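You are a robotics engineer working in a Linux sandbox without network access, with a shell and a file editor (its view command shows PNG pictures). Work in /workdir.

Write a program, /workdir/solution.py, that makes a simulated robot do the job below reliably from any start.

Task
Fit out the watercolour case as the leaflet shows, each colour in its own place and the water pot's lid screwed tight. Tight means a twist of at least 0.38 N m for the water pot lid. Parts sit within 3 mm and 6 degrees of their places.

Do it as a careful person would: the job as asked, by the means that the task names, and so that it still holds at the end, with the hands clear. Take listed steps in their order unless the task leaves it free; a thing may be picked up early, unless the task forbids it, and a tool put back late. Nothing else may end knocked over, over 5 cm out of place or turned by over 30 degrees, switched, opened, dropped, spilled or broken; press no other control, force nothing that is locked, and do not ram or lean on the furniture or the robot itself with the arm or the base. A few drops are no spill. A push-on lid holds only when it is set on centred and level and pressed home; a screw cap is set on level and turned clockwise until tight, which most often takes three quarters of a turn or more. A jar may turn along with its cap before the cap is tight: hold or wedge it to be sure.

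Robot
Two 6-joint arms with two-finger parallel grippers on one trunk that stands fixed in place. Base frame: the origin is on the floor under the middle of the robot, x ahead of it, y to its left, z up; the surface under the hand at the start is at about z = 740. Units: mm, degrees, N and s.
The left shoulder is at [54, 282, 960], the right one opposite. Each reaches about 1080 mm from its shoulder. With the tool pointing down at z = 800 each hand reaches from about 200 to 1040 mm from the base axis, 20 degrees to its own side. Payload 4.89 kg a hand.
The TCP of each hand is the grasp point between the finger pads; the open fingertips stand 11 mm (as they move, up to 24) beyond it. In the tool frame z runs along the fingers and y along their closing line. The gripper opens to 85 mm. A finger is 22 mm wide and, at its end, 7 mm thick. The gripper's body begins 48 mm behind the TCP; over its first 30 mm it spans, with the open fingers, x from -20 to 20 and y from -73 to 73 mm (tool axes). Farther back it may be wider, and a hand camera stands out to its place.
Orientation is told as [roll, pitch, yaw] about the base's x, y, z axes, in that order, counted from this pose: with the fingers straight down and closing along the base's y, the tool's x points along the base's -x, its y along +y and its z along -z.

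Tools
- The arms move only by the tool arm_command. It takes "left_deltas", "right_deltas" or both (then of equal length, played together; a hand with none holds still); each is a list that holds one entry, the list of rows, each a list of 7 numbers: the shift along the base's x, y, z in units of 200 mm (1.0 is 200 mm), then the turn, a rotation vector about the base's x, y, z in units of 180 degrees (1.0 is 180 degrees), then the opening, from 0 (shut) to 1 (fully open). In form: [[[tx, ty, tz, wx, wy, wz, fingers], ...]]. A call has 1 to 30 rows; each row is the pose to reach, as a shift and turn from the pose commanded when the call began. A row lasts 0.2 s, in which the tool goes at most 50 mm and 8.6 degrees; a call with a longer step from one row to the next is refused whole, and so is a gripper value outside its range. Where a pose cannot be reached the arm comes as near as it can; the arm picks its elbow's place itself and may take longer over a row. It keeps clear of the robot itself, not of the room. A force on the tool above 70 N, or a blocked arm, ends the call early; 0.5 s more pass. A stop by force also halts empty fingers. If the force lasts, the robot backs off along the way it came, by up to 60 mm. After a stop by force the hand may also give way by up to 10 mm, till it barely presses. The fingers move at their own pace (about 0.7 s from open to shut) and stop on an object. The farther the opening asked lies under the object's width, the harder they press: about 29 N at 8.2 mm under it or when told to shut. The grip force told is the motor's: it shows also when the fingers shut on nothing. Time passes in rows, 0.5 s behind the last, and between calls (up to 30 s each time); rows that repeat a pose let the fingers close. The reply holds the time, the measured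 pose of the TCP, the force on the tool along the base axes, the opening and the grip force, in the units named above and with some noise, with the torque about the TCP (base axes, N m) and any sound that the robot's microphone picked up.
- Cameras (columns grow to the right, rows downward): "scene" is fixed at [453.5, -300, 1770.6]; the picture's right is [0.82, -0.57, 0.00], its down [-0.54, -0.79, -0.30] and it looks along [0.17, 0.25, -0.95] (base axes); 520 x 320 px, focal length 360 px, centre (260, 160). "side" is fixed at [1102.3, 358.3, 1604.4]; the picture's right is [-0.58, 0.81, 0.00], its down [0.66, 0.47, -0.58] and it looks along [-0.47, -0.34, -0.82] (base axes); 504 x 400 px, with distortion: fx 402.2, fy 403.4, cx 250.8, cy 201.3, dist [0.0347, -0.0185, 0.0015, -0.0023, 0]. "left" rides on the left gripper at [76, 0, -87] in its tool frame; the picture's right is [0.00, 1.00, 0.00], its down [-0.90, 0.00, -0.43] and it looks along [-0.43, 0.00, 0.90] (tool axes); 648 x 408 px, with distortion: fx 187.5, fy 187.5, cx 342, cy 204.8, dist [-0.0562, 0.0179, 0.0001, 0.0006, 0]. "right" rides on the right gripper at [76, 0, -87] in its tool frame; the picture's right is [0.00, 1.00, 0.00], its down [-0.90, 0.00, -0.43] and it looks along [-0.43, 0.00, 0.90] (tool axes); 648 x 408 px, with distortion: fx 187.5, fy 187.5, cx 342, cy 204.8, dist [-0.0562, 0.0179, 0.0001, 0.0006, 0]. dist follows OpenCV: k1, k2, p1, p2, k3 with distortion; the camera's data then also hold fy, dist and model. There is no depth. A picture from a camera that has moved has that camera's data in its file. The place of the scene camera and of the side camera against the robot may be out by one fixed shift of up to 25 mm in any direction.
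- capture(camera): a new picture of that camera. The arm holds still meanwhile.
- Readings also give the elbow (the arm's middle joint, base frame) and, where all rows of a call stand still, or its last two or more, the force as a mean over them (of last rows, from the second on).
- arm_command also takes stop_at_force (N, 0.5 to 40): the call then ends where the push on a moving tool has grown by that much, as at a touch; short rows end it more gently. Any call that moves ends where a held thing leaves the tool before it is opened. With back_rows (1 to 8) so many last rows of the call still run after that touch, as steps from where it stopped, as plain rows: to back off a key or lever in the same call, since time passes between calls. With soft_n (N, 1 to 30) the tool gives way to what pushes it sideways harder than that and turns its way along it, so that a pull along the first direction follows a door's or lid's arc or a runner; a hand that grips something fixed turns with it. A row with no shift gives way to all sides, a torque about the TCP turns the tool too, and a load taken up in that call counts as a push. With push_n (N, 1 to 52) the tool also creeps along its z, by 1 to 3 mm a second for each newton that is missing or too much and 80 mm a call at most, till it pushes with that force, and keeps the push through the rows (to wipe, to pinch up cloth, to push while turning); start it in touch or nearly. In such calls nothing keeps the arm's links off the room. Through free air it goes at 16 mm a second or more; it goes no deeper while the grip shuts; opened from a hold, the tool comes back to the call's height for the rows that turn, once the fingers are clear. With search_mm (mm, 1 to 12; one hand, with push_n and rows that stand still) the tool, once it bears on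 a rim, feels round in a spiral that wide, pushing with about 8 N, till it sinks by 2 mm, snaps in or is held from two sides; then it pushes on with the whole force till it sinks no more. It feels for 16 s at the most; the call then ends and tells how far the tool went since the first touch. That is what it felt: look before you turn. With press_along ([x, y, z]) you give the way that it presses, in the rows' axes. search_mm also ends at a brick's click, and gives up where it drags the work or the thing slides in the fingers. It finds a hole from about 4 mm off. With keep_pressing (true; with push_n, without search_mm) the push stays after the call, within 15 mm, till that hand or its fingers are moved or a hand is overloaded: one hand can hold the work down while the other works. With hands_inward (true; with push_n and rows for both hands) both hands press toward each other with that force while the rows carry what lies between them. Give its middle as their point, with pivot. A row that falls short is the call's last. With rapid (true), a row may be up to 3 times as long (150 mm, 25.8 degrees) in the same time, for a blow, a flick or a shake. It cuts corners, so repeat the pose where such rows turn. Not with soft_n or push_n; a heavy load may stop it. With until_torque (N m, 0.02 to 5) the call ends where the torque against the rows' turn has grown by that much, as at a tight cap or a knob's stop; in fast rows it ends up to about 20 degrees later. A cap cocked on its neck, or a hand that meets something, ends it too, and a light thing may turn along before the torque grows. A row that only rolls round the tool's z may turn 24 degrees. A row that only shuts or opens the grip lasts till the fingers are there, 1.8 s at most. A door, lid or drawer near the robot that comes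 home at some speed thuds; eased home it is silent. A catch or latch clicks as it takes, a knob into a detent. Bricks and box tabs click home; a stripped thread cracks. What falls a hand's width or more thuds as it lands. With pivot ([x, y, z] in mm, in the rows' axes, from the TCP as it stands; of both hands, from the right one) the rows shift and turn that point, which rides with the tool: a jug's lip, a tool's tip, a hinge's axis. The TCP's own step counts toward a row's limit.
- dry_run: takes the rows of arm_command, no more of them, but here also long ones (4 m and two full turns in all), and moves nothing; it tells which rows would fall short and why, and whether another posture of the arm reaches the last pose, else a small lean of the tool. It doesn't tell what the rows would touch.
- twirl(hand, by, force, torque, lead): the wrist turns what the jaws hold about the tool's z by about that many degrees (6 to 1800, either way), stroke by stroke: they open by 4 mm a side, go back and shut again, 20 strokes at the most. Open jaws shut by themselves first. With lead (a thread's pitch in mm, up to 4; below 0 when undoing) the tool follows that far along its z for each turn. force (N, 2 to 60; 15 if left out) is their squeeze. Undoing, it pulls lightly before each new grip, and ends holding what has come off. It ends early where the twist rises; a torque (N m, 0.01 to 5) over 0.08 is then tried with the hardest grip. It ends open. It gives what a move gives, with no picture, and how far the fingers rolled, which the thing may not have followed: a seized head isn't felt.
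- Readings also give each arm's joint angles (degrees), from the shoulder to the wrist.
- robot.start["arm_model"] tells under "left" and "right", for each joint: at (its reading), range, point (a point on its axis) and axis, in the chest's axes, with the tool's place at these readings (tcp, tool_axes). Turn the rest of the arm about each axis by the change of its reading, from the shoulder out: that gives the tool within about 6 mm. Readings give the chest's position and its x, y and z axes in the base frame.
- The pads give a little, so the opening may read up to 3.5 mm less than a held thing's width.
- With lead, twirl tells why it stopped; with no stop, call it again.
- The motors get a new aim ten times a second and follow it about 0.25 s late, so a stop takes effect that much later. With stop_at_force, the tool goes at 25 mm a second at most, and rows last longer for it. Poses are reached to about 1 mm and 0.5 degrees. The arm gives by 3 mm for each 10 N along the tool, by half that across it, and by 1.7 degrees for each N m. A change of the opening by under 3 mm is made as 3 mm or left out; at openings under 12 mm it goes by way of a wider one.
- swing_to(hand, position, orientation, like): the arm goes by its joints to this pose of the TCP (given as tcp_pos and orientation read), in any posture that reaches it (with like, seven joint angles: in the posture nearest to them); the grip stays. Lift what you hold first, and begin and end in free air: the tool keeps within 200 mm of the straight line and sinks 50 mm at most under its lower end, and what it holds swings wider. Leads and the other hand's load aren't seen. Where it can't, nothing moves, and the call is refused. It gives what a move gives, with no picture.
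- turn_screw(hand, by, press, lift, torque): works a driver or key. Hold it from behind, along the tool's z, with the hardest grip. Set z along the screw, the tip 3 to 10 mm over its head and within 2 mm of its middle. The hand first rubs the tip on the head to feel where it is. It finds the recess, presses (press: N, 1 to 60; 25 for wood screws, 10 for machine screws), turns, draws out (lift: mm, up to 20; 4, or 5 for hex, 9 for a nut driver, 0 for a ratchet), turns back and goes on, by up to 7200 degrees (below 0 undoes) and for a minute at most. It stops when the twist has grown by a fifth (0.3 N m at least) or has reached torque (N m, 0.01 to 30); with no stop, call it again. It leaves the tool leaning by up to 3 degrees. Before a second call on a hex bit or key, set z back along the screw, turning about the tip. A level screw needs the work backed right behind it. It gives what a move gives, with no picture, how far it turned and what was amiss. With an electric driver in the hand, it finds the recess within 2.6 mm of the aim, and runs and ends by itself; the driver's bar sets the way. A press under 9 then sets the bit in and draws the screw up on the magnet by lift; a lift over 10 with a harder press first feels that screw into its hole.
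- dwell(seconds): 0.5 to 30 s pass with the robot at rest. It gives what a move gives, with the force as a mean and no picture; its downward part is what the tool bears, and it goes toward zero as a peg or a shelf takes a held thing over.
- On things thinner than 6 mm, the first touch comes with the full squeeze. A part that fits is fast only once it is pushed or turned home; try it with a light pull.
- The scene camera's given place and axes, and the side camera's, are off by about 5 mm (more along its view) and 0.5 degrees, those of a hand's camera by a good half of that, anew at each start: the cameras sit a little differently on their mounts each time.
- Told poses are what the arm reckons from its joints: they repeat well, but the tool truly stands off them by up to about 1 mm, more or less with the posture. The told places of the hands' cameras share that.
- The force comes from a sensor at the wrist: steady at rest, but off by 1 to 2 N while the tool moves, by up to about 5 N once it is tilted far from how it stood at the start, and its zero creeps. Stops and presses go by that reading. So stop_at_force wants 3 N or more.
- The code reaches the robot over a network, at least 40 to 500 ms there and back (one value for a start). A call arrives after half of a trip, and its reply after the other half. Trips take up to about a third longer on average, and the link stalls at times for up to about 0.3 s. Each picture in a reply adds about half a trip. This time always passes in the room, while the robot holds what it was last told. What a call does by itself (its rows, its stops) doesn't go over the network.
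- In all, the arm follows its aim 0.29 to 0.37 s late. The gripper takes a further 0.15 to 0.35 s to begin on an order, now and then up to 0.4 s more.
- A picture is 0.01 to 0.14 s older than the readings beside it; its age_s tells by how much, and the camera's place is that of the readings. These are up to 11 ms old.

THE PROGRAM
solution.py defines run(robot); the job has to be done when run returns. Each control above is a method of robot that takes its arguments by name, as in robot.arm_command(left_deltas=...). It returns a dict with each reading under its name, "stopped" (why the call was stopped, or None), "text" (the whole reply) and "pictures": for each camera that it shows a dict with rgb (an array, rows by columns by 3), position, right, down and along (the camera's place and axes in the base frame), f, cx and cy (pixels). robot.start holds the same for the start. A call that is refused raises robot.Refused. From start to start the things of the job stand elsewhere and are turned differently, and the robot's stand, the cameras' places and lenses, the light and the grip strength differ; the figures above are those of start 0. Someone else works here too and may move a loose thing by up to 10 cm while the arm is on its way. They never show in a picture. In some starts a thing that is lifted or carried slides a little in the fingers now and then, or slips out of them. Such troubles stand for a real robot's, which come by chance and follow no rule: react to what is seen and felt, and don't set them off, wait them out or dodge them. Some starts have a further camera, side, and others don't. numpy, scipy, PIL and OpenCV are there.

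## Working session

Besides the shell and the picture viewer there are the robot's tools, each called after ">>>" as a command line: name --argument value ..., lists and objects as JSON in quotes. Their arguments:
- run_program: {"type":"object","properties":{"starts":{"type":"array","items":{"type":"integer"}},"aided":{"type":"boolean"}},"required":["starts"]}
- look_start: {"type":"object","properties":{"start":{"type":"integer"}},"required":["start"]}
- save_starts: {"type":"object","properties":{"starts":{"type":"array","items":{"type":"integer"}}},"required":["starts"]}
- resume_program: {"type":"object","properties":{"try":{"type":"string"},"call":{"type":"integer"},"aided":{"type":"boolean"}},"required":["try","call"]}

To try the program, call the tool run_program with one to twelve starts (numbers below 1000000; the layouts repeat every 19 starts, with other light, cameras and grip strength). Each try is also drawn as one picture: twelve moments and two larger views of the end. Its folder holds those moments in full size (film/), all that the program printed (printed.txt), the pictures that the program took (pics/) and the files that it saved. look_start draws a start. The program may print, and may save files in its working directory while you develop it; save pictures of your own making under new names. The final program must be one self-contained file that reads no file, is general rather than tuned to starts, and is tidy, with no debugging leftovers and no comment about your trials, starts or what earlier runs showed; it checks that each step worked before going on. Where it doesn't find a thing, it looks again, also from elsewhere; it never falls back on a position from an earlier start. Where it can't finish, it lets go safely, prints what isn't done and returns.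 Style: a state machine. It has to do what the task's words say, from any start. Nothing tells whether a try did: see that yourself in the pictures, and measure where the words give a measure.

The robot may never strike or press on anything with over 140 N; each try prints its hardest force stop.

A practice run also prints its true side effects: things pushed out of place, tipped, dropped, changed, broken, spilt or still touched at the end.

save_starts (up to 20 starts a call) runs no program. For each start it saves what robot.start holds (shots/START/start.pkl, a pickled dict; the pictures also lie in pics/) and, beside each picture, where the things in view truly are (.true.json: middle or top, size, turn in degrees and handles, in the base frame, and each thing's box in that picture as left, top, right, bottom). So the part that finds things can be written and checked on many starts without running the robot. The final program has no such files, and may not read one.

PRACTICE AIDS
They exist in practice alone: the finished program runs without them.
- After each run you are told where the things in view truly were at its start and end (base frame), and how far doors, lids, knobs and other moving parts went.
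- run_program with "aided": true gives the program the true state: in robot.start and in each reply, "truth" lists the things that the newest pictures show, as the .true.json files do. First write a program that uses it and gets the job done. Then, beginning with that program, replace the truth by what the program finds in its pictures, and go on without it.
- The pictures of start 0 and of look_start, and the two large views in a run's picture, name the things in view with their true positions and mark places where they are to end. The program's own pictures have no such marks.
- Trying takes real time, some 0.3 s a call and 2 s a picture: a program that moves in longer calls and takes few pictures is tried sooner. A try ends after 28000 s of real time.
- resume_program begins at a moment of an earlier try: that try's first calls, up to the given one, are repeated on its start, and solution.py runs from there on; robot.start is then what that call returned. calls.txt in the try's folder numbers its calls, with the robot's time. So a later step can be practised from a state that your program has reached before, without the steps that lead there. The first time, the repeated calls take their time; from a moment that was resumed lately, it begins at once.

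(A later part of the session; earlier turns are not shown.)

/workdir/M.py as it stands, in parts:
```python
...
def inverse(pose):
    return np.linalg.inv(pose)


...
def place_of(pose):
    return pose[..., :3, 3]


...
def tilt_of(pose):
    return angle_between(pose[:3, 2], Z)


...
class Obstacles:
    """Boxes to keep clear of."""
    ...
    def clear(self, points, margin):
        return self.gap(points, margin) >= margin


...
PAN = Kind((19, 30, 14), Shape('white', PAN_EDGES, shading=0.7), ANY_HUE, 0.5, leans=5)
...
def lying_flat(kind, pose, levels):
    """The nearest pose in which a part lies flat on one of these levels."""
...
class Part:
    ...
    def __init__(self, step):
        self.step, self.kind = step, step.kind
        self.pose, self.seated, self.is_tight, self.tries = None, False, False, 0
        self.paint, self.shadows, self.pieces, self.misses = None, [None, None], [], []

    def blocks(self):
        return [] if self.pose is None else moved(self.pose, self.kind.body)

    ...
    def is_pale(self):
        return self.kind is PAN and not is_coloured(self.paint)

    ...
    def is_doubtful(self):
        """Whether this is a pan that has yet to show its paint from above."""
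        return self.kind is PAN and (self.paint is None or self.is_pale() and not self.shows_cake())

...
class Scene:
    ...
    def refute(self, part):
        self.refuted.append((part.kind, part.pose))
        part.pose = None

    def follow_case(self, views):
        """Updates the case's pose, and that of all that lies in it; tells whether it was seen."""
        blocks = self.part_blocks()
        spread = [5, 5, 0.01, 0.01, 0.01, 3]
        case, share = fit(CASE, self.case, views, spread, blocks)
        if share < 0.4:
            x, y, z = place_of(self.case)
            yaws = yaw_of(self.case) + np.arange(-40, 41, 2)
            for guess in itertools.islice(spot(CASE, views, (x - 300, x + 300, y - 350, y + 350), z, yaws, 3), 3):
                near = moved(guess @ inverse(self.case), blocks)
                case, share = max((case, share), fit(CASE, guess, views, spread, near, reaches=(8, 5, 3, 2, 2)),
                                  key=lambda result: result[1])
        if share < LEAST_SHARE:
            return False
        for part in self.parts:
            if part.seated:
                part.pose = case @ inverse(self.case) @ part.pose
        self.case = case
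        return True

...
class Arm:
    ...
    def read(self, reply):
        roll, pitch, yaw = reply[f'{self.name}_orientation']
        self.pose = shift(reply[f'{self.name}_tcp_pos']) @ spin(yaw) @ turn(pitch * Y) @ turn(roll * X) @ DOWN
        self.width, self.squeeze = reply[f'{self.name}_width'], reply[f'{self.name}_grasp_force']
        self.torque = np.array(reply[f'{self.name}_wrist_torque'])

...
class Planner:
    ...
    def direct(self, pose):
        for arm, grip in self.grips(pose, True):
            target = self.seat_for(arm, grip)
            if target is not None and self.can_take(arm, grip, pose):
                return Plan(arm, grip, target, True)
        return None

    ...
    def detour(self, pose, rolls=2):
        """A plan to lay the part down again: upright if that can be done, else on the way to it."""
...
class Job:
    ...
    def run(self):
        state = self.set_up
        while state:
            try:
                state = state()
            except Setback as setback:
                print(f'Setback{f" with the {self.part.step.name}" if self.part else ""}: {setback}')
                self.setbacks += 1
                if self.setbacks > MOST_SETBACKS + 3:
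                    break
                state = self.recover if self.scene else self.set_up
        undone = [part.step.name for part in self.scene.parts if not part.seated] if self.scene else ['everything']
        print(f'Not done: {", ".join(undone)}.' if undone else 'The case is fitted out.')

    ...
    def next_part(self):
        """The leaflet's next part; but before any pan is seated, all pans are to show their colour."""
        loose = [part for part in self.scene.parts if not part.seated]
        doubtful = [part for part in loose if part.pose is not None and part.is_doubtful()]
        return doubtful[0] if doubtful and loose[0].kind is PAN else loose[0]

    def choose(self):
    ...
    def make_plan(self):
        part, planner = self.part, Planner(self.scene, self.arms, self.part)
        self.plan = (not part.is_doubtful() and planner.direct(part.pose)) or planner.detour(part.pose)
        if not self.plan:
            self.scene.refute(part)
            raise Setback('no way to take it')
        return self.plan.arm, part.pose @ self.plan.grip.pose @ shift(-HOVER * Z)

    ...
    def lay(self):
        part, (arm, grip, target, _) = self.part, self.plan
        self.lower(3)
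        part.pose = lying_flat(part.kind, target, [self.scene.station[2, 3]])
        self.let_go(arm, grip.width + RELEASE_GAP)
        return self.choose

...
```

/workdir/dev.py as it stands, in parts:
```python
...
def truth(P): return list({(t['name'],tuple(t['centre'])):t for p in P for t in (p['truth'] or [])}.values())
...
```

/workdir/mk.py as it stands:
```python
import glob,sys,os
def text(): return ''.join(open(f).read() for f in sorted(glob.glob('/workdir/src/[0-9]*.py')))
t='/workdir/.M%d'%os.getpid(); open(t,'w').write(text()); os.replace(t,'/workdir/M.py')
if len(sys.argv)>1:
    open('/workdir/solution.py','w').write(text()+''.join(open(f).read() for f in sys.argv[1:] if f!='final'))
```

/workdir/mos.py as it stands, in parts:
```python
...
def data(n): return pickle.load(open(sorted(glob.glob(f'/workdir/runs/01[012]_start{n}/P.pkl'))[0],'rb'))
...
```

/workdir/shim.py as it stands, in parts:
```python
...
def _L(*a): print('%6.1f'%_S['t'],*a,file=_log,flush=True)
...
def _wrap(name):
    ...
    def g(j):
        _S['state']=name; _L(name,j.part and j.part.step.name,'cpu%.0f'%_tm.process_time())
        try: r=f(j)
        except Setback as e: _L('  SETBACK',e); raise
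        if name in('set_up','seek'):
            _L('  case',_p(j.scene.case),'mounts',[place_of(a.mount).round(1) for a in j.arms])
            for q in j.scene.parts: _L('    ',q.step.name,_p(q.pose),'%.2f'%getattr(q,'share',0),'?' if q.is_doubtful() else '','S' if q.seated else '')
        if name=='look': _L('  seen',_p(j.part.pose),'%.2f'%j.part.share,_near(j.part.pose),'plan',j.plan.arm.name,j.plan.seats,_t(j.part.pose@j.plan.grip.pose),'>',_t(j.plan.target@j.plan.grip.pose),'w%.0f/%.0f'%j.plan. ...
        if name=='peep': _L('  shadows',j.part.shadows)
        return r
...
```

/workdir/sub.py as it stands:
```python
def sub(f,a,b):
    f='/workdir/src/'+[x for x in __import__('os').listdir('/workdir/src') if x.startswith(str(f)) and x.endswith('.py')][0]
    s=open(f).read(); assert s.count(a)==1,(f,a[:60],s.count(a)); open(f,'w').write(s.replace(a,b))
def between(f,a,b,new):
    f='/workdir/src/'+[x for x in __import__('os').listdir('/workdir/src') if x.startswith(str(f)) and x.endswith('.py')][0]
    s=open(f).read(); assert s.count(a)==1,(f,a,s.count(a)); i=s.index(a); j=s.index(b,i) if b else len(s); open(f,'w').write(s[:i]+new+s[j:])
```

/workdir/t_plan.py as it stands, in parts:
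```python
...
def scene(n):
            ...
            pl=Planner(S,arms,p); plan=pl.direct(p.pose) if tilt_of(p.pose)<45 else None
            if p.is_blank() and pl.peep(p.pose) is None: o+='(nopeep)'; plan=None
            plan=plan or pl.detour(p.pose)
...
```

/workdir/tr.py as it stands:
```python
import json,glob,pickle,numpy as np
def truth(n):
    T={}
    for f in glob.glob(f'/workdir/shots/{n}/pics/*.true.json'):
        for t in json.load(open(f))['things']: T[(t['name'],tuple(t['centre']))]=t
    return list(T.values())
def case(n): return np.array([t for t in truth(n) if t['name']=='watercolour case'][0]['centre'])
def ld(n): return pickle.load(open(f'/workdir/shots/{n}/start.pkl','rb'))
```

```bash
cd /workdir && export OMP_NUM_THREADS=1 && python - <<'E'
from sub import *
sub(6,'''        self.pose, self.seated, self.is_tight, self.tries = None, False, False, 0
''','''        self.pose, self.tries = None, 0
        self.seated = self.is_tight = self.in_the_way = False
''')
sub(6,'''    def follow_case(self, views):
        """Updates the case's pose, and that of all that lies in it; tells whether it was seen."""
        blocks''','''    def make_room(self, part):
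        """Marks one of the loose parts round a part to be laid aside; another one with each try."""
        near = [other for other in self.parts if other is not part and other.pose is not None and not other.seated
                and not Obstacles(other.blocks()).clear(place_of(part.pose), 55)]
        if near and not part.in_the_way:
            near[part.tries % len(near)].in_the_way = True
        part.in_the_way = False

    def follow_case(self, views):
        """Updates the case's pose, and that of all that lies in it; tells whether it was seen."""
        if not views:
            return False
        blocks''')
sub(9,'''        doubtful = [part for part in loose if part.pose is not None and part.is_doubtful()]
        return doubtful[0] if doubtful and loose[0].kind is PAN else loose[0]
''','''        known = [part for part in loose if part.pose is not None]
        urgent = [part for part in known if part.in_the_way] \\
            + [part for part in known if part.is_doubtful() and loose[0].kind is PAN]
        return (urgent + loose)[0]
''')
sub(9,'''        self.plan = (not part.is_doubtful() and planner.direct(part.pose)) or planner.detour(part.pose)
        if not self.plan:
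            self.scene.refute(part)
''','''        to_seat = not (part.is_doubtful() or part.in_the_way)
        self.plan = to_seat and planner.direct(part.pose) or planner.detour(part.pose)
        if not self.plan:
            self.unsure_at = part.pose
            self.scene.make_room(part)
            if part.tries % 4 == 0:
                self.scene.refute(part)
''')
sub(9,'''        part.pose = lying_flat(part.kind, target, [self.scene.station[2, 3]])
''','''        part.pose, part.in_the_way = lying_flat(part.kind, target, [self.scene.station[2, 3]]), False
''')
sub(9,'''            except Setback as setback:
''','''            except (Setback, ValueError) as setback:
''')
s=open('shim.py').read()
s=s.replace("""        except Setback as e: _L('  SETBACK',e); raise
""","""        except Setback as e: _L('  SETBACK',e); raise
        except ValueError: _L('  SETBACK',_tb.format_exc()); raise
""")
open('shim.py','w').write(s)
E
python mk.py shim.py; sed -i 's/if p.is_blank() and/if p.is_pale() and/' t_plan.py; timeout 550 python t_plan.py 'range(19)'
```

```text
Traceback (most recent call last):
  File "/workdir/t_plan.py", line 22, in <module>
    arms=Arm(R,'left'),Arm(R,'right'); S=scene(n); out='%d %s:'%(n,place_of(S.case)[:2].round()); T0=time.time()
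                                         ~~~~~^^^
  File "/workdir/t_plan.py", line 8, in scene
    P=data(n)['P']; V=[]
      ~~~~^^^
  File "/workdir/mos.py", line 2, in data
    def data(n): return pickle.load(open(sorted(glob.glob(f'/workdir/runs/01[012]_start{n}/P.pkl'))[0],'rb'))
                                         ~~~~~~~~~~~~~~~~~~~~~~~~~~~~~~~~~~~~~~~~~~~~~~~~~~~~~~~~~~^^^
IndexError: list index out of range
```

```bash
cd /workdir && export OMP_NUM_THREADS=1 && ls cache | head -40; timeout 550 python t_plan.py 'NS'
```

```text
scene1.pkl
scene14.pkl
scene17.pkl
scene19.pkl
scene21.pkl
scene23.pkl
scene24.pkl
scene25.pkl
scene26.pkl
scene27.pkl
scene28.pkl
scene29.pkl
scene3.pkl
scene32.pkl
scene33.pkl
scene36.pkl
1 [ 714. -160.]: r r l l l r pink p:l[0>0 o14 t0>0]l r l teal p:l[19>49 o14 t89>20]l l l l l r r r r l 1s
14 [815. -10.]: back r:r[4>4 o14] r l l l l l l l teal p:l[20>20 o14 t0>0]l l l l r r r r r l 0s
17 [716. -10.]: r r l l orange:l[0>0 o14 t0>0]r l l purple:l[0>0 o14 t0>0]r l l l l l l r r r r l 0s
3 [716.  41.]: r r l l orange:l[0>0 o14 t0>0]l r l purple:l[20>19 o14 t0>0]l blue p:l[0>0 o14 t0>0]l l l beige :l[11>29 o14 t51>10]l l l r r r r l 1s
19 [764. -61.]: r front :r[1>0 o14 t1>0]r white :(nopeep)l[4>5 o14 t0>0]l l orange:l[0>0 o14 t0>0]l r l l l teal p:l[24>45 o14 t89>19]l l l l l r r r r l 2s
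21 [716. -11.]: r r l l l red pa:r[6>34 o14 t51>10]r l l r r l beige :(nopeep)l[0>0 o14 t0>0]l l l r r r r l 0s
23 [816. -12.]: back r:r[4>5 o14] r l l l red pa:r[25>45 o14 t90>19]l l purple:r[5>5 o14] l l l l l l r r r r l 0s
24 [716. -10.]: r r white :l[24>45 o14 t89>19]l yellow:l[0>0 o14 t0>0]r l l l l l l l l l black :l[10>10 o14 t89>89]l[25>45 o14 t90>19]l r r r r l 1s
25 [814.  41.]: l r l l orange:(nopeep)l[59>59 o14 t90>90]l[19>49 o14 t89>20]l l l l l l l l l l r r r lid:r[9>10 o14 t21>9]r l 1s
26 [664. -10.]: r r white :(nopeep)l[0>0 o14 t0>0]l l l r l purple:l[28>0 o14] r teal p:r[28>0 o14] green :l[0>0 o14 t0>0]l beige :(nopeep)l[0>0 o14 t0>0]r l l l r r r r 1s
27 [814.  41.]: back r:l[4>4 o14] r l l orange:l[0>0 o14 t0>0]l l l l l teal p:l[28>0 o14] l beige :l[0>0 o9] l l sponge:r[5>20 o14 t19>0]r r r lid:r[10>5 o14 t21>9]r l 1s
28 [ 716. -161.]: r r white :(nopeep)l[0>0 o14 t0>0]l l l r pink p:l[9>9 o14 t90>90]l[19>49 o14 t89>20]l r l l l l l black :(nopeep)FAIL r r r r l 2s
29 [665.  41.]: r r l l l l l purple:l[0>0 o14 t0>0]l l l l l l r sponge:r[0>0 o14 t0>0]r r r r l 1s
32 [ 814. -160.]: r r white :l[4>5 o14] r orange:l[0>0 o14 t0>0]r red pa:r[0>0 o14 t0>0]r r purple:r[4>5 o14] blue p:l[4>5 o14] l l beige :(nopeep)r[10>10 o14 t0>0]r brown :l[0>0 o14 t0>0]r[4>5 o14] black :l[20>20 o14 t0>0]r[5>4 o14] sponge:r[2>25 o14 t26>0]r r r r r 1s
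33 [815. -11.]: back r:r[4>5 o14] r l l l l l purple:l[4>4 o14] l teal p:l[24>25 o14 t0>0]l l l l r r r r r l 0s
36 [717. -10.]: r r l l orange:l[0>0 o14 t0>0]r l l purple:l[0>0 o14 t0>0]r l l l l l l r r r r l 1s
```

```bash
cd /workdir && export OMP_NUM_THREADS=1 && cat > s32.py <<'E'
from t_plan import *
S=scene(28)
for p in S.parts: print(p.step.name,place_of(p.pose).round(),round(tilt_of(p.pose)),p.is_pale(), place_of(inverse(S.station)@p.pose).round())
for t in truth(data(28)['P']): print(t['name'],t['centre'],t['tilt'])
E
python s32.py
```

```text
back rail [ 581. -446.  753.] 0 False [-137. -284.    4.]
front rail [ 651. -446.  753.] 0 False [ -66. -285.    4.]
white pan [772. 132. 756.] 0 True [ 58. 292.   7.]
yellow pan [626.  41. 756.] 0 False [-88. 202.   7.]
orange pan [737. 342. 747.] 0 False [ 25. 503.  -2.]
red pan [572.  54. 756.] 0 False [-143.  216.    7.]
pink pan [520. 203. 750.] 90 True [-193.  365.    1.]
purple pan [734.  63. 756.] 0 False [ 20. 223.   7.]
blue pan [565. -21. 756.] 0 False [-150.  141.    7.]
teal pan [739. 209. 756.] 0 False [ 26. 369.   7.]
green pan [595. 157. 756.] 0 False [-118.  318.    7.]
beige pan [701. 156. 756.] 0 True [-12. 317.   7.]
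brown pan [559. 263. 756.] 0 False [-154.  425.    7.]
black pan [ 828. -342.  749.] 53 True [ 110. -183.   -0.]
sponge [ 782. -360.  759.] 0 False [  65. -200.   10.]
dish [ 783. -424.  757.] 0 False [  65. -264.    7.]
water pot [ 622. -575.  770.] 0 False [ -97. -414.   21.]
lid [ 716. -396.  756.] 0 False [  -1. -235.    6.]
brush [ 572. -138.  763.] 0 False [-144.   23.   14.]
watercolour case [715.0, -160.0, 760.0] 0
pan rail [580.0, -445.0, 753.0] 0
white paint pan [772.0, 132.0, 756.0] 0
yellow paint pan [625.0, 41.0, 756.0] 0
orange paint pan [738.0, 343.0, 747.0] 0
red paint pan [571.0, 54.0, 756.0] 0
pink paint pan [523.0, 137.0, 749.0] 90
purple paint pan [734.0, 63.0, 756.0] 0
pan rail [650.0, -445.0, 753.0] 0
blue paint pan [564.0, -20.0, 756.0] 0
teal paint pan [739.0, 209.0, 756.0] 0
green paint pan [595.0, 157.0, 756.0] 0
beige paint pan [701.0, 156.0, 756.0] 0
brown paint pan [559.0, 264.0, 756.0] 0
black paint pan [519.0, 203.0, 749.0] 90
china mixing dish [782.0, -423.0, 756.0] 0
```

>>> run_program --starts '[6,7,8,9,10,11,12,14,15,16,17,18]' --aided true

```text
start 6: the program ran to its end; ended at 1012 s after 515 calls; force stops 0; side effects: none; picture: runs/019_start6/film.png
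truly, at the start (base frame, mm): watercolour case middle [815.0, 40.0, 760.0], turned -90.0 degrees; pan rail middle [680.0, -245.0, 753.0], turned -90.0 degrees; white paint pan middle [827.0, 382.0, 756.0], turned 87.0 degrees; yellow paint pan middle [739.0, 523.0, 747.0], turned -63.0 degrees; orange paint pan middle [881.0, 486.0, 749.0], turned -15.0 degrees; red paint pan middle [632.0, 156.0, 753.0], turned -67.0 degrees; pink paint pan middle [641.0, 460.0, 756.0], turned 59.0 degrees; purple paint pan middle [629.0, 329.0, 752.0], turned 38.0 degrees; pan rail middle [760.0, -350.0, 753.0], turned 69.0 degrees; blue paint pan middle [692.0, 176.0, 756.0], turned -149.0 degrees; teal paint pan middle [816.0, 442.0, 756.0], turned 136.0 degrees; green paint pan middle [903.0, 361.0, 756.0], turned -177.0 degrees; beige paint pan middle [715.0, 339.0, 756.0], turned 79.0 degrees; brown paint pan middle [814.0, 283.0, 756.0], turned -79.0 degrees; black paint pan middle [877.0, 427.0, 756.0], turned 136.0 degrees; china mixing dish middle [861.0, -372.0, 756.0], turned -63.0 degrees
truly, at the end (base frame, mm): watercolour case middle [815.0, 40.0, 760.0], turned -90.0 degrees; pan rail middle [799.0, 95.0, 761.0], turned -90.0 degrees; white paint pan middle [861.0, 159.0, 767.0], turned 90.0 degrees; yellow paint pan middle [860.0, 134.0, 767.0], turned -89.0 degrees; orange paint pan middle [861.0, 108.0, 767.0], turned 90.0 degrees; red paint pan middle [860.0, 82.0, 767.0], turned -90.0 degrees; pink paint pan middle [860.0, 57.0, 767.0], turned 90.0 degrees; purple paint pan middle [861.0, 31.0, 767.0], turned 90.0 degrees; pan rail middle [860.0, 95.0, 761.0], turned 90.0 degrees; blue paint pan middle [799.0, 160.0, 767.0], turned -91.0 degrees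; teal paint pan middle [800.0, 134.0, 767.0], turned 90.0 degrees; green paint pan middle [799.0, 108.0, 767.0], turned 90.0 degrees; beige paint pan middle [799.0, 83.0, 767.0], turned 90.0 degrees; brown paint pan middle [799.0, 56.0, 767.0], turned -90.0 degrees; black paint pan middle [799.0, 30.0, 767.0], turned 90.0 degrees; china mixing dish middle [798.0, -48.0, 764.0], turned -90.0 degrees
The case is fitted out.
t 1011.4 cpu 26

start 7: the program ran to its end; ended at 1205 s after 593 calls; force stops 0; side effects: none; picture: runs/019_start7/film.png
truly, at the start (base frame, mm): watercolour case middle [665.0, -10.0, 760.0], turned -90.0 degrees; pan rail middle [530.0, -295.0, 753.0], turned -90.0 degrees; white paint pan middle [769.0, 186.0, 756.0], turned -101.0 degrees; yellow paint pan middle [561.0, 343.0, 756.0], turned 6.0 degrees; orange paint pan middle [663.0, 409.0, 756.0], turned 30.0 degrees; red paint pan middle [561.0, 229.0, 756.0], turned 69.0 degrees; pink paint pan middle [500.0, 329.0, 756.0], turned -80.0 degrees; purple paint pan middle [616.0, 425.0, 754.0], turned -129.0 degrees; pan rail middle [600.0, -295.0, 753.0], turned -90.0 degrees; blue paint pan middle [630.0, 274.0, 756.0], turned -84.0 degrees; teal paint pan middle [485.0, 285.0, 754.0], turned -120.0 degrees; green paint pan middle [553.0, 439.0, 747.0], turned -176.0 degrees; beige paint pan middle [728.0, 411.0, 756.0], turned -81.0 degrees; brown paint pan middle [672.0, 462.0, 747.0], turned 157.0 degrees; black paint pan middle [722.0, 318.0, 756.0], turned -87.0 degrees; china mixing dish middle [673.0, -409.0, 756.0], turned -30.0 degrees
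truly, at the end (base frame, mm): watercolour case middle [665.0, -10.0, 760.0], turned -90.0 degrees; pan rail middle [711.0, 46.0, 761.0], turned -90.0 degrees; white paint pan middle [711.0, 111.0, 767.0], turned 90.0 degrees; yellow paint pan middle [711.0, 84.0, 767.0], turned -90.0 degrees; orange paint pan middle [711.0, 59.0, 767.0], turned 90.0 degrees; red paint pan middle [711.0, 33.0, 767.0], turned 90.0 degrees; pink paint pan middle [711.0, 7.0, 767.0], turned -90.0 degrees; purple paint pan middle [711.0, -19.0, 767.0], turned -90.0 degrees; pan rail middle [650.0, 46.0, 761.0], turned -90.0 degrees; blue paint pan middle [650.0, 110.0, 767.0], turned -91.0 degrees; teal paint pan middle [650.0, 84.0, 767.0], turned -90.0 degrees; green paint pan middle [650.0, 58.0, 767.0], turned -90.0 degrees; beige paint pan middle [649.0, 33.0, 767.0], turned -90.0 degrees; brown paint pan middle [650.0, 6.0, 767.0], turned 90.0 degrees; black paint pan middle [650.0, -19.0, 767.0], turned -90.0 degrees; china mixing dish middle [649.0, -99.0, 764.0], turned 90.0 degrees
Setback with the white pan: it slid in the fingers
Setback with the lid: the pot does not hang on it
The case is fitted out.
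t 1204.6 cpu 27

start 8: the program ran to its end; ended at 1173 s after 591 calls; force stops 0; side effects: none; picture: runs/019_start8/film.png
truly, at the start (base frame, mm): watercolour case middle [815.0, 40.0, 760.0], turned -90.0 degrees; pan rail middle [689.0, -296.0, 753.0], turned -96.0 degrees; white paint pan middle [645.0, 433.0, 756.0], turned 141.0 degrees; yellow paint pan middle [679.0, 158.0, 756.0], turned -103.0 degrees; orange paint pan middle [897.0, 227.0, 756.0], turned 104.0 degrees; red paint pan middle [728.0, 279.0, 756.0], turned -137.0 degrees; pink paint pan middle [753.0, 348.0, 756.0], turned -176.0 degrees; purple paint pan middle [866.0, 372.0, 756.0], turned -109.0 degrees; pan rail middle [750.0, -245.0, 753.0], turned -90.0 degrees; blue paint pan middle [799.0, 329.0, 756.0], turned 176.0 degrees; teal paint pan middle [837.0, 476.0, 754.0], turned -45.0 degrees; green paint pan middle [647.0, 271.0, 756.0], turned 167.0 degrees; beige paint pan middle [643.0, 488.0, 747.0], turned 81.0 degrees; brown paint pan middle [628.0, 319.0, 747.0], turned 0.0 degrees; black paint pan middle [890.0, 433.0, 756.0], turned -13.0 degrees; china mixing dish middle [831.0, -351.0, 756.0], turned 100.0 degrees
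truly, at the end (base frame, mm): watercolour case middle [815.0, 40.0, 760.0], turned -90.0 degrees; pan rail middle [860.0, 95.0, 761.0], turned -90.0 degrees; white paint pan middle [860.0, 160.0, 767.0], turned 90.0 degrees; yellow paint pan middle [860.0, 135.0, 767.0], turned -90.0 degrees; orange paint pan middle [860.0, 109.0, 767.0], turned -90.0 degrees; red paint pan middle [860.0, 83.0, 767.0], turned -90.0 degrees; pink paint pan middle [860.0, 56.0, 767.0], turned 90.0 degrees; purple paint pan middle [860.0, 31.0, 767.0], turned -90.0 degrees; pan rail middle [799.0, 95.0, 761.0], turned -90.0 degrees; blue paint pan middle [799.0, 160.0, 767.0], turned 89.0 degrees; teal paint pan middle [800.0, 134.0, 767.0], turned -90.0 degrees; green paint pan middle [800.0, 108.0, 767.0], turned 90.0 degrees; beige paint pan middle [800.0, 83.0, 767.0], turned 91.0 degrees; brown paint pan middle [799.0, 56.0, 767.0], turned -90.0 degrees; black paint pan middle [800.0, 31.0, 767.0], turned -90.0 degrees; china mixing dish middle [798.0, -48.0, 764.0], turned 90.0 degrees
Setback with the yellow pan: it slid in the fingers
The case is fitted out.
t 1173.0 cpu 26

start 9: the program ran to its end; ended at 378 s after 284 calls; force stops 0; side effects: none; picture: runs/019_start9/film.png
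truly, at the start (base frame, mm): watercolour case middle [715.0, -160.0, 760.0], turned -90.0 degrees; pan rail middle [580.0, -445.0, 753.0], turned -90.0 degrees; white paint pan middle [772.0, 132.0, 756.0], turned 115.0 degrees; yellow paint pan middle [625.0, 41.0, 756.0], turned 71.0 degrees; orange paint pan middle [738.0, 343.0, 747.0], turned 170.0 degrees; red paint pan middle [571.0, 54.0, 756.0], turned 5.0 degrees; pink paint pan middle [523.0, 137.0, 749.0], turned 36.0 degrees; purple paint pan middle [734.0, 63.0, 756.0], turned 133.0 degrees; pan rail middle [650.0, -445.0, 753.0], turned -90.0 degrees; blue paint pan middle [564.0, -20.0, 756.0], turned -173.0 degrees; teal paint pan middle [739.0, 209.0, 756.0], turned 30.0 degrees; green paint pan middle [595.0, 157.0, 756.0], turned -168.0 degrees; beige paint pan middle [701.0, 156.0, 756.0], turned -125.0 degrees; brown paint pan middle [559.0, 264.0, 756.0], turned -137.0 degrees; black paint pan middle [519.0, 203.0, 749.0], turned -94.0 degrees; china mixing dish middle [782.0, -423.0, 756.0], turned 121.0 degrees
truly, at the end (base frame, mm): watercolour case middle [715.0, -160.0, 760.0], turned -90.0 degrees; pan rail middle [699.0, -104.0, 761.0], turned -90.0 degrees; white paint pan middle [655.0, 225.0, 756.0], turned 120.0 degrees; yellow paint pan middle [625.0, 41.0, 756.0], turned 71.0 degrees; orange paint pan middle [738.0, 343.0, 747.0], turned 170.0 degrees; red paint pan middle [571.0, 54.0, 756.0], turned 5.0 degrees; pink paint pan middle [523.0, 137.0, 749.0], turned 36.0 degrees; purple paint pan middle [734.0, 63.0, 756.0], turned 133.0 degrees; pan rail middle [760.0, -104.0, 761.0], turned -90.0 degrees; blue paint pan middle [564.0, -20.0, 756.0], turned -173.0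 degrees; teal paint pan middle [739.0, 209.0, 756.0], turned 31.0 degrees; green paint pan middle [595.0, 157.0, 756.0], turned -168.0 degrees; beige paint pan middle [701.0, 156.0, 756.0], turned -125.0 degrees; brown paint pan middle [559.0, 264.0, 756.0], turned -137.0 degrees; black paint pan middle [519.0, 203.0, 749.0], turned -94.0 degrees; china mixing dish middle [782.0, -423.0, 756.0], turned 121.0 degrees
Not done: white pan, yellow pan, orange pan, red pan, pink pan, purple pan, blue pan, teal pan, green pan, beige pan, brown pan, black pan, sponge, dish, water pot, lid, brush.
t 377.5 cpu 25

start 10: the program ran to its end; ended at 954 s after 505 calls; force stops 0; side effects: none; picture: runs/019_start10/film.png
truly, at the start (base frame, mm): watercolour case middle [665.0, 40.0, 760.0], turned -90.0 degrees; pan rail middle [499.0, -294.0, 753.0], turned -101.0 degrees; white paint pan middle [563.0, 464.0, 756.0], turned 34.0 degrees; yellow paint pan middle [651.0, 393.0, 756.0], turned 106.0 degrees; orange paint pan middle [591.0, 516.0, 747.0], turned -18.0 degrees; red paint pan middle [642.0, 344.0, 756.0], turned 117.0 degrees; pink paint pan middle [493.0, 386.0, 756.0], turned 163.0 degrees; purple paint pan middle [745.0, 545.0, 747.0], turned -87.0 degrees; pan rail middle [606.0, -349.0, 753.0], turned 75.0 degrees; blue paint pan middle [514.0, 437.0, 756.0], turned -167.0 degrees; teal paint pan middle [690.0, 515.0, 747.0], turned -84.0 degrees; green paint pan middle [579.0, 340.0, 756.0], turned -12.0 degrees; beige paint pan middle [601.0, 273.0, 756.0], turned -161.0 degrees; brown paint pan middle [724.0, 462.0, 756.0], turned 33.0 degrees; black paint pan middle [513.0, 197.0, 756.0], turned -79.0 degrees; china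 mixing dish middle [728.0, -377.0, 756.0], turned -120.0 degrees
truly, at the end (base frame, mm): watercolour case middle [665.0, 40.0, 760.0], turned -90.0 degrees; pan rail middle [711.0, 96.0, 761.0], turned -90.0 degrees; white paint pan middle [711.0, 161.0, 767.0], turned -90.0 degrees; yellow paint pan middle [711.0, 134.0, 767.0], turned 90.0 degrees; orange paint pan middle [711.0, 108.0, 767.0], turned -90.0 degrees; red paint pan middle [711.0, 83.0, 767.0], turned 90.0 degrees; pink paint pan middle [711.0, 57.0, 767.0], turned 90.0 degrees; purple paint pan middle [710.0, 31.0, 767.0], turned 90.0 degrees; pan rail middle [650.0, 96.0, 761.0], turned 90.0 degrees; blue paint pan middle [650.0, 160.0, 767.0], turned 90.0 degrees; teal paint pan middle [650.0, 134.0, 767.0], turned -89.0 degrees; green paint pan middle [650.0, 108.0, 767.0], turned -89.0 degrees; beige paint pan middle [650.0, 82.0, 767.0], turned -89.0 degrees; brown paint pan middle [650.0, 57.0, 767.0], turned 90.0 degrees; black paint pan middle [650.0, 31.0, 767.0], turned -90.0 degrees; china mixing dish middle [648.0, -48.0, 764.0], turned -90.0 degrees
The case is fitted out.
t 954.4 cpu 26

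start 11: the program ran to its end; ended at 1073 s after 498 calls; force stops 0; side effects: none; picture: runs/019_start11/film.png
truly, at the start (base frame, mm): watercolour case middle [715.0, 40.0, 760.0], turned -90.0 degrees; pan rail middle [578.0, -314.0, 753.0], turned 80.0 degrees; white paint pan middle [749.0, 248.0, 756.0], turned 116.0 degrees; yellow paint pan middle [562.0, 210.0, 756.0], turned 115.0 degrees; orange paint pan middle [529.0, 423.0, 752.0], turned 109.0 degrees; red paint pan middle [799.0, 508.0, 747.0], turned -169.0 degrees; pink paint pan middle [712.0, 426.0, 756.0], turned -132.0 degrees; purple paint pan middle [667.0, 292.0, 756.0], turned 160.0 degrees; pan rail middle [650.0, -245.0, 753.0], turned -90.0 degrees; blue paint pan middle [622.0, 541.0, 747.0], turned -95.0 degrees; teal paint pan middle [568.0, 164.0, 756.0], turned 45.0 degrees; green paint pan middle [576.0, 256.0, 756.0], turned 98.0 degrees; beige paint pan middle [687.0, 541.0, 747.0], turned 48.0 degrees; brown paint pan middle [785.0, 437.0, 756.0], turned 124.0 degrees; black paint pan middle [713.0, 296.0, 756.0], turned 97.0 degrees; china mixing dish middle [752.0, -360.0, 756.0], turned -94.0 degrees
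truly, at the end (base frame, mm): watercolour case middle [715.0, 40.0, 760.0], turned -90.0 degrees; pan rail middle [760.0, 96.0, 761.0], turned 90.0 degrees; white paint pan middle [760.0, 160.0, 767.0], turned 91.0 degrees; yellow paint pan middle [759.0, 134.0, 767.0], turned 90.0 degrees; orange paint pan middle [760.0, 109.0, 767.0], turned 91.0 degrees; red paint pan middle [760.0, 83.0, 767.0], turned 91.0 degrees; pink paint pan middle [760.0, 57.0, 767.0], turned -89.0 degrees; purple paint pan middle [761.0, 32.0, 767.0], turned 90.0 degrees; pan rail middle [698.0, 96.0, 761.0], turned -90.0 degrees; blue paint pan middle [699.0, 161.0, 767.0], turned -90.0 degrees; teal paint pan middle [699.0, 134.0, 767.0], turned 90.0 degrees; green paint pan middle [698.0, 109.0, 767.0], turned 90.0 degrees; beige paint pan middle [699.0, 82.0, 767.0], turned 90.0 degrees; brown paint pan middle [698.0, 58.0, 767.0], turned -90.0 degrees; black paint pan middle [698.0, 31.0, 767.0], turned 90.0 degrees; china mixing dish middle [698.0, -48.0, 764.0], turned -90.0 degrees
The case is fitted out.
t 1073.0 cpu 24

start 12: the program ran to its end; ended at 506 s after 392 calls; force stops 0; side effects: none; picture: runs/019_start12/film.png
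truly, at the start (base frame, mm): watercolour case middle [665.0, -60.0, 760.0], turned -90.0 degrees; pan rail middle [530.0, -345.0, 753.0], turned -90.0 degrees; white paint pan middle [668.0, 164.0, 756.0], turned -1.0 degrees; yellow paint pan middle [475.0, 268.0, 747.0], turned 23.0 degrees; orange paint pan middle [538.0, 314.0, 756.0], turned -64.0 degrees; red paint pan middle [587.0, 139.0, 756.0], turned 56.0 degrees; pink paint pan middle [643.0, 386.0, 751.0], turned 164.0 degrees; purple paint pan middle [481.0, 34.0, 752.0], turned 53.0 degrees; pan rail middle [599.0, -322.0, 753.0], turned 103.0 degrees; blue paint pan middle [740.0, 381.0, 747.0], turned 89.0 degrees; teal paint pan middle [710.0, 271.0, 756.0], turned 32.0 degrees; green paint pan middle [743.0, 324.0, 756.0], turned 94.0 degrees; beige paint pan middle [555.0, 207.0, 756.0], turned 177.0 degrees; brown paint pan middle [651.0, 116.0, 756.0], turned 91.0 degrees; black paint pan middle [483.0, 389.0, 747.0], turned -48.0 degrees; china mixing dish middle [662.0, -471.0, 756.0], turned -177.0 degrees
truly, at the end (base frame, mm): watercolour case middle [665.0, -60.0, 760.0], turned -90.0 degrees; pan rail middle [649.0, -4.0, 761.0], turned -90.0 degrees; white paint pan middle [711.0, 60.0, 767.0], turned 90.0 degrees; yellow paint pan middle [711.0, 34.0, 767.0], turned -90.0 degrees; orange paint pan middle [711.0, 8.0, 767.0], turned -90.0 degrees; red paint pan middle [711.0, -18.0, 767.0], turned 90.0 degrees; pink paint pan middle [711.0, -43.0, 767.0], turned 90.0 degrees; purple paint pan middle [711.0, -69.0, 767.0], turned 90.0 degrees; pan rail middle [711.0, -4.0, 761.0], turned 90.0 degrees; blue paint pan middle [740.0, 381.0, 747.0], turned 89.0 degrees; teal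 paint pan middle [710.0, 271.0, 756.0], turned 32.0 degrees; green paint pan middle [680.0, 193.0, 756.0], turned 90.0 degrees; beige paint pan middle [555.0, 207.0, 756.0], turned 177.0 degrees; brown paint pan middle [651.0, 116.0, 756.0], turned 91.0 degrees; black paint pan middle [483.0, 389.0, 747.0], turned -48.0 degrees; china mixing dish middle [662.0, -471.0, 756.0], turned -177.0 degrees
Setback with the blue pan: no way to take it
Setback with the blue pan: no way to take it
Setback with the blue pan: no way to take it
Setback with the blue pan: no way to take it
Setback with the blue pan: no way to take it
Setback with the blue pan: no way to take it
Setback with the blue pan: no way to take it
Setback with the blue pan: no way to take it
Setback with the blue pan: no way to take it
Setback with the blue pan: no way to take it
Setback with the blue pan: no way to take it
Setback with the blue pan: no way to take it
Setback with the blue pan: no way to take it
Setback with the blue pan: no way to take it
Setback with the blue pan: no way to take it
Setback with the blue pan: no way to take it
Setback with the blue pan: no way to take it
Setback with the blue pan: no way to take it
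Setback with the blue pan: no way to take it
Setback with the blue pan: no way to take it
Not done: blue pan, teal pan, green pan, beige pan, brown pan, black pan, sponge, dish, water pot, lid, brush.
t 506.4 cpu 36

start 14: the program ran to its end; ended at 724 s after 422 calls; force stops 0; side effects: none; picture: runs/019_start14/film.png
truly, at the start (base frame, mm): watercolour case middle [815.0, -10.0, 760.0], turned -90.0 degrees; pan rail middle [679.0, -354.0, 753.0], turned -94.0 degrees; white paint pan middle [723.0, 201.0, 756.0], turned -77.0 degrees; yellow paint pan middle [687.0, 313.0, 756.0], turned -147.0 degrees; orange paint pan middle [787.0, 384.0, 756.0], turned 100.0 degrees; red paint pan middle [613.0, 339.0, 747.0], turned 11.0 degrees; pink paint pan middle [767.0, 496.0, 747.0], turned 124.0 degrees; purple paint pan middle [865.0, 377.0, 756.0], turned 42.0 degrees; pan rail middle [750.0, -295.0, 753.0], turned -90.0 degrees; blue paint pan middle [810.0, 237.0, 756.0], turned 21.0 degrees; teal paint pan middle [818.0, 440.0, 747.0], turned 147.0 degrees; green paint pan middle [676.0, 142.0, 756.0], turned 139.0 degrees; beige paint pan middle [819.0, 291.0, 756.0], turned 118.0 degrees; brown paint pan middle [724.0, 410.0, 756.0], turned -147.0 degrees; black paint pan middle [626.0, 240.0, 751.0], turned 102.0 degrees; china mixing dish middle [894.0, -399.0, 756.0], turned -1.0 degrees
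truly, at the end (base frame, mm): watercolour case middle [815.0, -10.0, 760.0], turned -90.0 degrees; pan rail middle [799.0, 46.0, 761.0], turned -90.0 degrees; white paint pan middle [860.0, 111.0, 767.0], turned -90.0 degrees; yellow paint pan middle [689.0, 312.0, 756.0], turned -146.0 degrees; orange paint pan middle [787.0, 384.0, 756.0], turned 100.0 degrees; red paint pan middle [707.0, 287.0, 758.0], turned -1.0 degrees; pink paint pan middle [767.0, 496.0, 747.0], turned 124.0 degrees; purple paint pan middle [865.0, 377.0, 756.0], turned 42.0 degrees; pan rail middle [860.0, 46.0, 761.0], turned -90.0 degrees; blue paint pan middle [810.0, 237.0, 756.0], turned 21.0 degrees; teal paint pan middle [818.0, 440.0, 747.0], turned 147.0 degrees; green paint pan middle [676.0, 142.0, 756.0], turned 139.0 degrees; beige paint pan middle [819.0, 291.0, 756.0], turned 118.0 degrees; brown paint pan middle [724.0, 410.0, 756.0], turned -147.0 degrees; black paint pan middle [626.0, 240.0, 751.0], turned 102.0 degrees; china mixing dish middle [894.0, -399.0, 756.0], turned -1.0 degrees
Setback with the white pan: no way to take it
Setback with the yellow pan: the fingers met something
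Setback with the yellow pan: the fingers met something
Setback with the white pan: the fingers met something
Setback with the white pan: the fingers met something
Setback with the white pan: the fingers met something
Setback with the white pan: the fingers met something
Setback with the white pan: the fingers met something
Setback with the white pan: the fingers met something
Setback with the white pan: it is not where it was seen
Setback with the yellow pan: the fingers met something
Setback with the yellow pan: the fingers met something
Setback with the yellow pan: the fingers met something
Setback with the yellow pan: the fingers met something
Setback with the yellow pan: the fingers met something
Setback with the yellow pan: the fingers met something
Setback with the yellow pan: the fingers met something
Setback with the yellow pan: the fingers met something
Not done: yellow pan, orange pan, red pan, pink pan, purple pan, blue pan, teal pan, green pan, beige pan, brown pan, black pan, sponge, dish, water pot, lid, brush.
t 724.0 cpu 42

start 15: the program ran to its end; ended at 938 s after 490 calls; force stops 0; side effects: none; picture: runs/019_start15/film.png
truly, at the start (base frame, mm): watercolour case middle [665.0, -60.0, 760.0], turned -90.0 degrees; pan rail middle [530.0, -345.0, 753.0], turned -90.0 degrees; white paint pan middle [673.0, 336.0, 756.0], turned 155.0 degrees; yellow paint pan middle [483.0, 187.0, 753.0], turned 140.0 degrees; orange paint pan middle [721.0, 362.0, 756.0], turned 120.0 degrees; red paint pan middle [734.0, 324.0, 756.0], turned 88.0 degrees; pink paint pan middle [507.0, 249.0, 756.0], turned -104.0 degrees; purple paint pan middle [530.0, 334.0, 756.0], turned 135.0 degrees; pan rail middle [600.0, -345.0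, 753.0], turned -90.0 degrees; blue paint pan middle [677.0, 262.0, 756.0], turned -129.0 degrees; teal paint pan middle [504.0, 102.0, 756.0], turned -15.0 degrees; green paint pan middle [494.0, 388.0, 747.0], turned -65.0 degrees; beige paint pan middle [571.0, 358.0, 756.0], turned 0.0 degrees; brown paint pan middle [692.0, 187.0, 756.0], turned -71.0 degrees; black paint pan middle [587.0, 168.0, 756.0], turned 100.0 degrees; china mixing dish middle [731.0, -425.0, 756.0], turned 127.0 degrees
truly, at the end (base frame, mm): watercolour case middle [665.0, -60.0, 760.0], turned -90.0 degrees; pan rail middle [649.0, -4.0, 761.0], turned -90.0 degrees; white paint pan middle [710.0, 60.0, 767.0], turned 89.0 degrees; yellow paint pan middle [710.0, 34.0, 767.0], turned 89.0 degrees; orange paint pan middle [710.0, 8.0, 767.0], turned 90.0 degrees; red paint pan middle [710.0, -18.0, 767.0], turned 90.0 degrees; pink paint pan middle [710.0, -43.0, 767.0], turned -90.0 degrees; purple paint pan middle [710.0, -69.0, 767.0], turned 90.0 degrees; pan rail middle [710.0, -4.0, 761.0], turned -90.0 degrees; blue paint pan middle [649.0, 60.0, 767.0], turned -90.0 degrees; teal paint pan middle [649.0, 34.0, 767.0], turned -90.0 degrees; green paint pan middle [649.0, 8.0, 767.0], turned -90.0 degrees; beige paint pan middle [649.0, -18.0, 767.0], turned -90.0 degrees; brown paint pan middle [649.0, -43.0, 767.0], turned -90.0 degrees; black paint pan middle [650.0, -69.0, 767.0], turned 89.0 degrees; china mixing dish middle [649.0, -148.0, 764.0], turned 90.0 degrees
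The case is fitted out.
t 938.1 cpu 21

start 16: the program ran to its end; ended at 1047 s after 664 calls; force stops 0; side effects: none; picture: runs/019_start16/film.png
truly, at the start (base frame, mm): watercolour case middle [815.0, -110.0, 760.0], turned -90.0 degrees; pan rail middle [680.0, -395.0, 753.0], turned -90.0 degrees; white paint pan middle [914.0, 80.0, 756.0], turned 12.0 degrees; yellow paint pan middle [696.0, 254.0, 756.0], turned 61.0 degrees; orange paint pan middle [845.0, 317.0, 756.0], turned -129.0 degrees; red paint pan middle [678.0, 158.0, 756.0], turned -32.0 degrees; pink paint pan middle [802.0, 220.0, 756.0], turned 108.0 degrees; purple paint pan middle [644.0, 310.0, 756.0], turned 12.0 degrees; pan rail middle [750.0, -395.0, 753.0], turned -90.0 degrees; blue paint pan middle [628.0, 69.0, 752.0], turned -95.0 degrees; teal paint pan middle [645.0, 208.0, 756.0], turned 134.0 degrees; green paint pan middle [740.0, 135.0, 756.0], turned 127.0 degrees; beige paint pan middle [692.0, 62.0, 756.0], turned -40.0 degrees; brown paint pan middle [807.0, 76.0, 756.0], turned -31.0 degrees; black paint pan middle [814.0, 398.0, 747.0], turned -24.0 degrees; china mixing dish middle [882.0, -470.0, 756.0], turned 65.0 degrees
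truly, at the end (base frame, mm): watercolour case middle [813.0, -111.0, 760.0], turned -90.0 degrees; pan rail middle [858.0, -55.0, 761.0], turned -90.0 degrees; white paint pan middle [858.0, 9.0, 767.0], turned -90.0 degrees; yellow paint pan middle [858.0, -17.0, 767.0], turned 90.0 degrees; orange paint pan middle [857.0, -42.0, 767.0], turned 90.0 degrees; red paint pan middle [858.0, -68.0, 767.0], turned -90.0 degrees; pink paint pan middle [857.0, -94.0, 767.0], turned 91.0 degrees; purple paint pan middle [858.0, -120.0, 767.0], turned -90.0 degrees; pan rail middle [797.0, -55.0, 761.0], turned -90.0 degrees; blue paint pan middle [796.0, 9.0, 767.0], turned -90.0 degrees; teal paint pan middle [796.0, -17.0, 767.0], turned 90.0 degrees; green paint pan middle [797.0, -43.0, 767.0], turned 90.0 degrees; beige paint pan middle [796.0, -68.0, 767.0], turned 90.0 degrees; brown paint pan middle [797.0, -94.0, 767.0], turned -89.0 degrees; black paint pan middle [796.0, -120.0, 767.0], turned -90.0 degrees; china mixing dish middle [795.0, -199.0, 764.0], turned 90.0 degrees
Setback with the beige pan: it slid in the fingers
Setback with the brown pan: it is not where it was seen
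Setback with the dish: it does not go into its seat
Setback with the water pot: stopped in row 14 (right hand): the held thing left the tool; the commanded pose is now the measured one
Setback with the water pot: it does not go into its seat
Setback with the water pot: it is not where it was seen
Setback with the water pot: no way to take it
Not done: water pot, lid, brush.
t 1047.4 cpu 65

start 17: the program ran to its end; ended at 1098 s after 541 calls; force stops 0; side effects: none; picture: runs/019_start17/film.png
truly, at the start (base frame, mm): watercolour case middle [715.0, -10.0, 760.0], turned -90.0 degrees; pan rail middle [580.0, -295.0, 753.0], turned -90.0 degrees; white paint pan middle [520.0, 289.0, 747.0], turned 178.0 degrees; yellow paint pan middle [618.0, 405.0, 756.0], turned -127.0 degrees; orange paint pan middle [792.0, 356.0, 756.0], turned -87.0 degrees; red paint pan middle [625.0, 253.0, 756.0], turned -54.0 degrees; pink paint pan middle [672.0, 413.0, 756.0], turned -124.0 degrees; purple paint pan middle [786.0, 408.0, 756.0], turned 98.0 degrees; pan rail middle [650.0, -295.0, 753.0], turned -90.0 degrees; blue paint pan middle [647.0, 484.0, 747.0], turned -46.0 degrees; teal paint pan middle [731.0, 262.0, 756.0], turned -150.0 degrees; green paint pan middle [742.0, 179.0, 756.0], turned -39.0 degrees; beige paint pan middle [742.0, 377.0, 756.0], turned 0.0 degrees; brown paint pan middle [574.0, 261.0, 756.0], turned 113.0 degrees; black paint pan middle [619.0, 319.0, 756.0], turned -15.0 degrees; china mixing dish middle [774.0, -439.0, 756.0], turned -26.0 degrees
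truly, at the end (base frame, mm): watercolour case middle [714.0, -10.0, 760.0], turned -90.0 degrees; pan rail middle [699.0, 45.0, 761.0], turned -90.0 degrees; white paint pan middle [760.0, 109.0, 767.0], turned 90.0 degrees; yellow paint pan middle [760.0, 83.0, 767.0], turned -91.0 degrees; orange paint pan middle [760.0, 58.0, 767.0], turned -91.0 degrees; red paint pan middle [760.0, 32.0, 767.0], turned -90.0 degrees; pink paint pan middle [759.0, 7.0, 767.0], turned -89.0 degrees; purple paint pan middle [759.0, -20.0, 767.0], turned 90.0 degrees; pan rail middle [760.0, 45.0, 761.0], turned -90.0 degrees; blue paint pan middle [699.0, 110.0, 767.0], turned -91.0 degrees; teal paint pan middle [699.0, 84.0, 767.0], turned 90.0 degrees; green paint pan middle [699.0, 58.0, 767.0], turned -90.0 degrees; beige paint pan middle [699.0, 33.0, 767.0], turned -90.0 degrees; brown paint pan middle [699.0, 7.0, 767.0], turned 90.0 degrees; black paint pan middle [699.0, -19.0, 767.0], turned -90.0 degrees; china mixing dish middle [697.0, -98.0, 764.0], turned 91.0 degrees
Setback with the beige pan: it slid in the fingers
Setback with the sponge: it slid in the fingers
The case is fitted out.
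t 1098.0 cpu 22

start 18: the program ran to its end; ended at 1745 s after 1029 calls; force stops 0; side effects: none; picture: runs/019_start18/film.png
truly, at the start (base frame, mm): watercolour case middle [715.0, 40.0, 760.0], turned -90.0 degrees; pan rail middle [580.0, -245.0, 753.0], turned -90.0 degrees; white paint pan middle [736.0, 337.0, 756.0], turned -87.0 degrees; yellow paint pan middle [614.0, 281.0, 756.0], turned -125.0 degrees; orange paint pan middle [733.0, 387.0, 756.0], turned -27.0 degrees; red paint pan middle [777.0, 255.0, 756.0], turned -66.0 degrees; pink paint pan middle [670.0, 524.0, 747.0], turned 51.0 degrees; purple paint pan middle [795.0, 383.0, 756.0], turned -76.0 degrees; pan rail middle [650.0, -245.0, 753.0], turned -90.0 degrees; blue paint pan middle [615.0, 490.0, 747.0], turned 83.0 degrees; teal paint pan middle [770.0, 537.0, 747.0], turned -160.0 degrees; green paint pan middle [527.0, 483.0, 747.0], turned -36.0 degrees; beige paint pan middle [547.0, 375.0, 756.0], turned -46.0 degrees; brown paint pan middle [548.0, 222.0, 756.0], turned -10.0 degrees; black paint pan middle [682.0, 460.0, 756.0], turned 128.0 degrees; china mixing dish middle [756.0, -281.0, 756.0], turned -166.0 degrees
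truly, at the end (base frame, mm): watercolour case middle [715.0, 40.0, 760.0], turned -90.0 degrees; pan rail middle [699.0, 96.0, 761.0], turned 90.0 degrees; white paint pan middle [760.0, 160.0, 767.0], turned 90.0 degrees; yellow paint pan middle [760.0, 135.0, 767.0], turned -90.0 degrees; orange paint pan middle [760.0, 109.0, 767.0], turned -90.0 degrees; red paint pan middle [760.0, 83.0, 767.0], turned 90.0 degrees; pink paint pan middle [760.0, 57.0, 767.0], turned 91.0 degrees; purple paint pan middle [761.0, 31.0, 767.0], turned -90.0 degrees; pan rail middle [761.0, 96.0, 761.0], turned -90.0 degrees; blue paint pan middle [700.0, 160.0, 767.0], turned 89.0 degrees; teal paint pan middle [700.0, 134.0, 767.0], turned 90.0 degrees; green paint pan middle [699.0, 108.0, 767.0], turned -90.0 degrees; beige paint pan middle [700.0, 83.0, 767.0], turned -90.0 degrees; brown paint pan middle [699.0, 57.0, 767.0], turned -90.0 degrees; black paint pan middle [699.0, 31.0, 767.0], turned 91.0 degrees; china mixing dish middle [699.0, -49.0, 764.0], turned -90.0 degrees
Setback with the back rail: it does not go into its seat
Setback with the front rail: the case is not where it was
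Setback with the orange pan: stopped in row 6 (left hand): the held thing left the tool; the commanded pose is now the measured one
Setback with the pink pan: stopped in row 12 (left hand): the held thing left the tool; the commanded pose is now the measured one
Setback with the brown pan: stopped in row 16 (left hand): the held thing left the tool; the commanded pose is now the measured one
Setback with the brown pan: no way to take it
Setback with the brown pan: no way to take it
Setback with the brown pan: it is not where it was seen
Setback with the brown pan: no way to take it
Setback with the brown pan: no way to take it
Setback with the brown pan: no way to take it
Setback with the brown pan: no way to take it
Setback with the brown pan: no way to take it
Setback with the sponge: it does not go into its seat
Setback with the sponge: the grip missed
The case is fitted out.
t 1744.4 cpu 88
```

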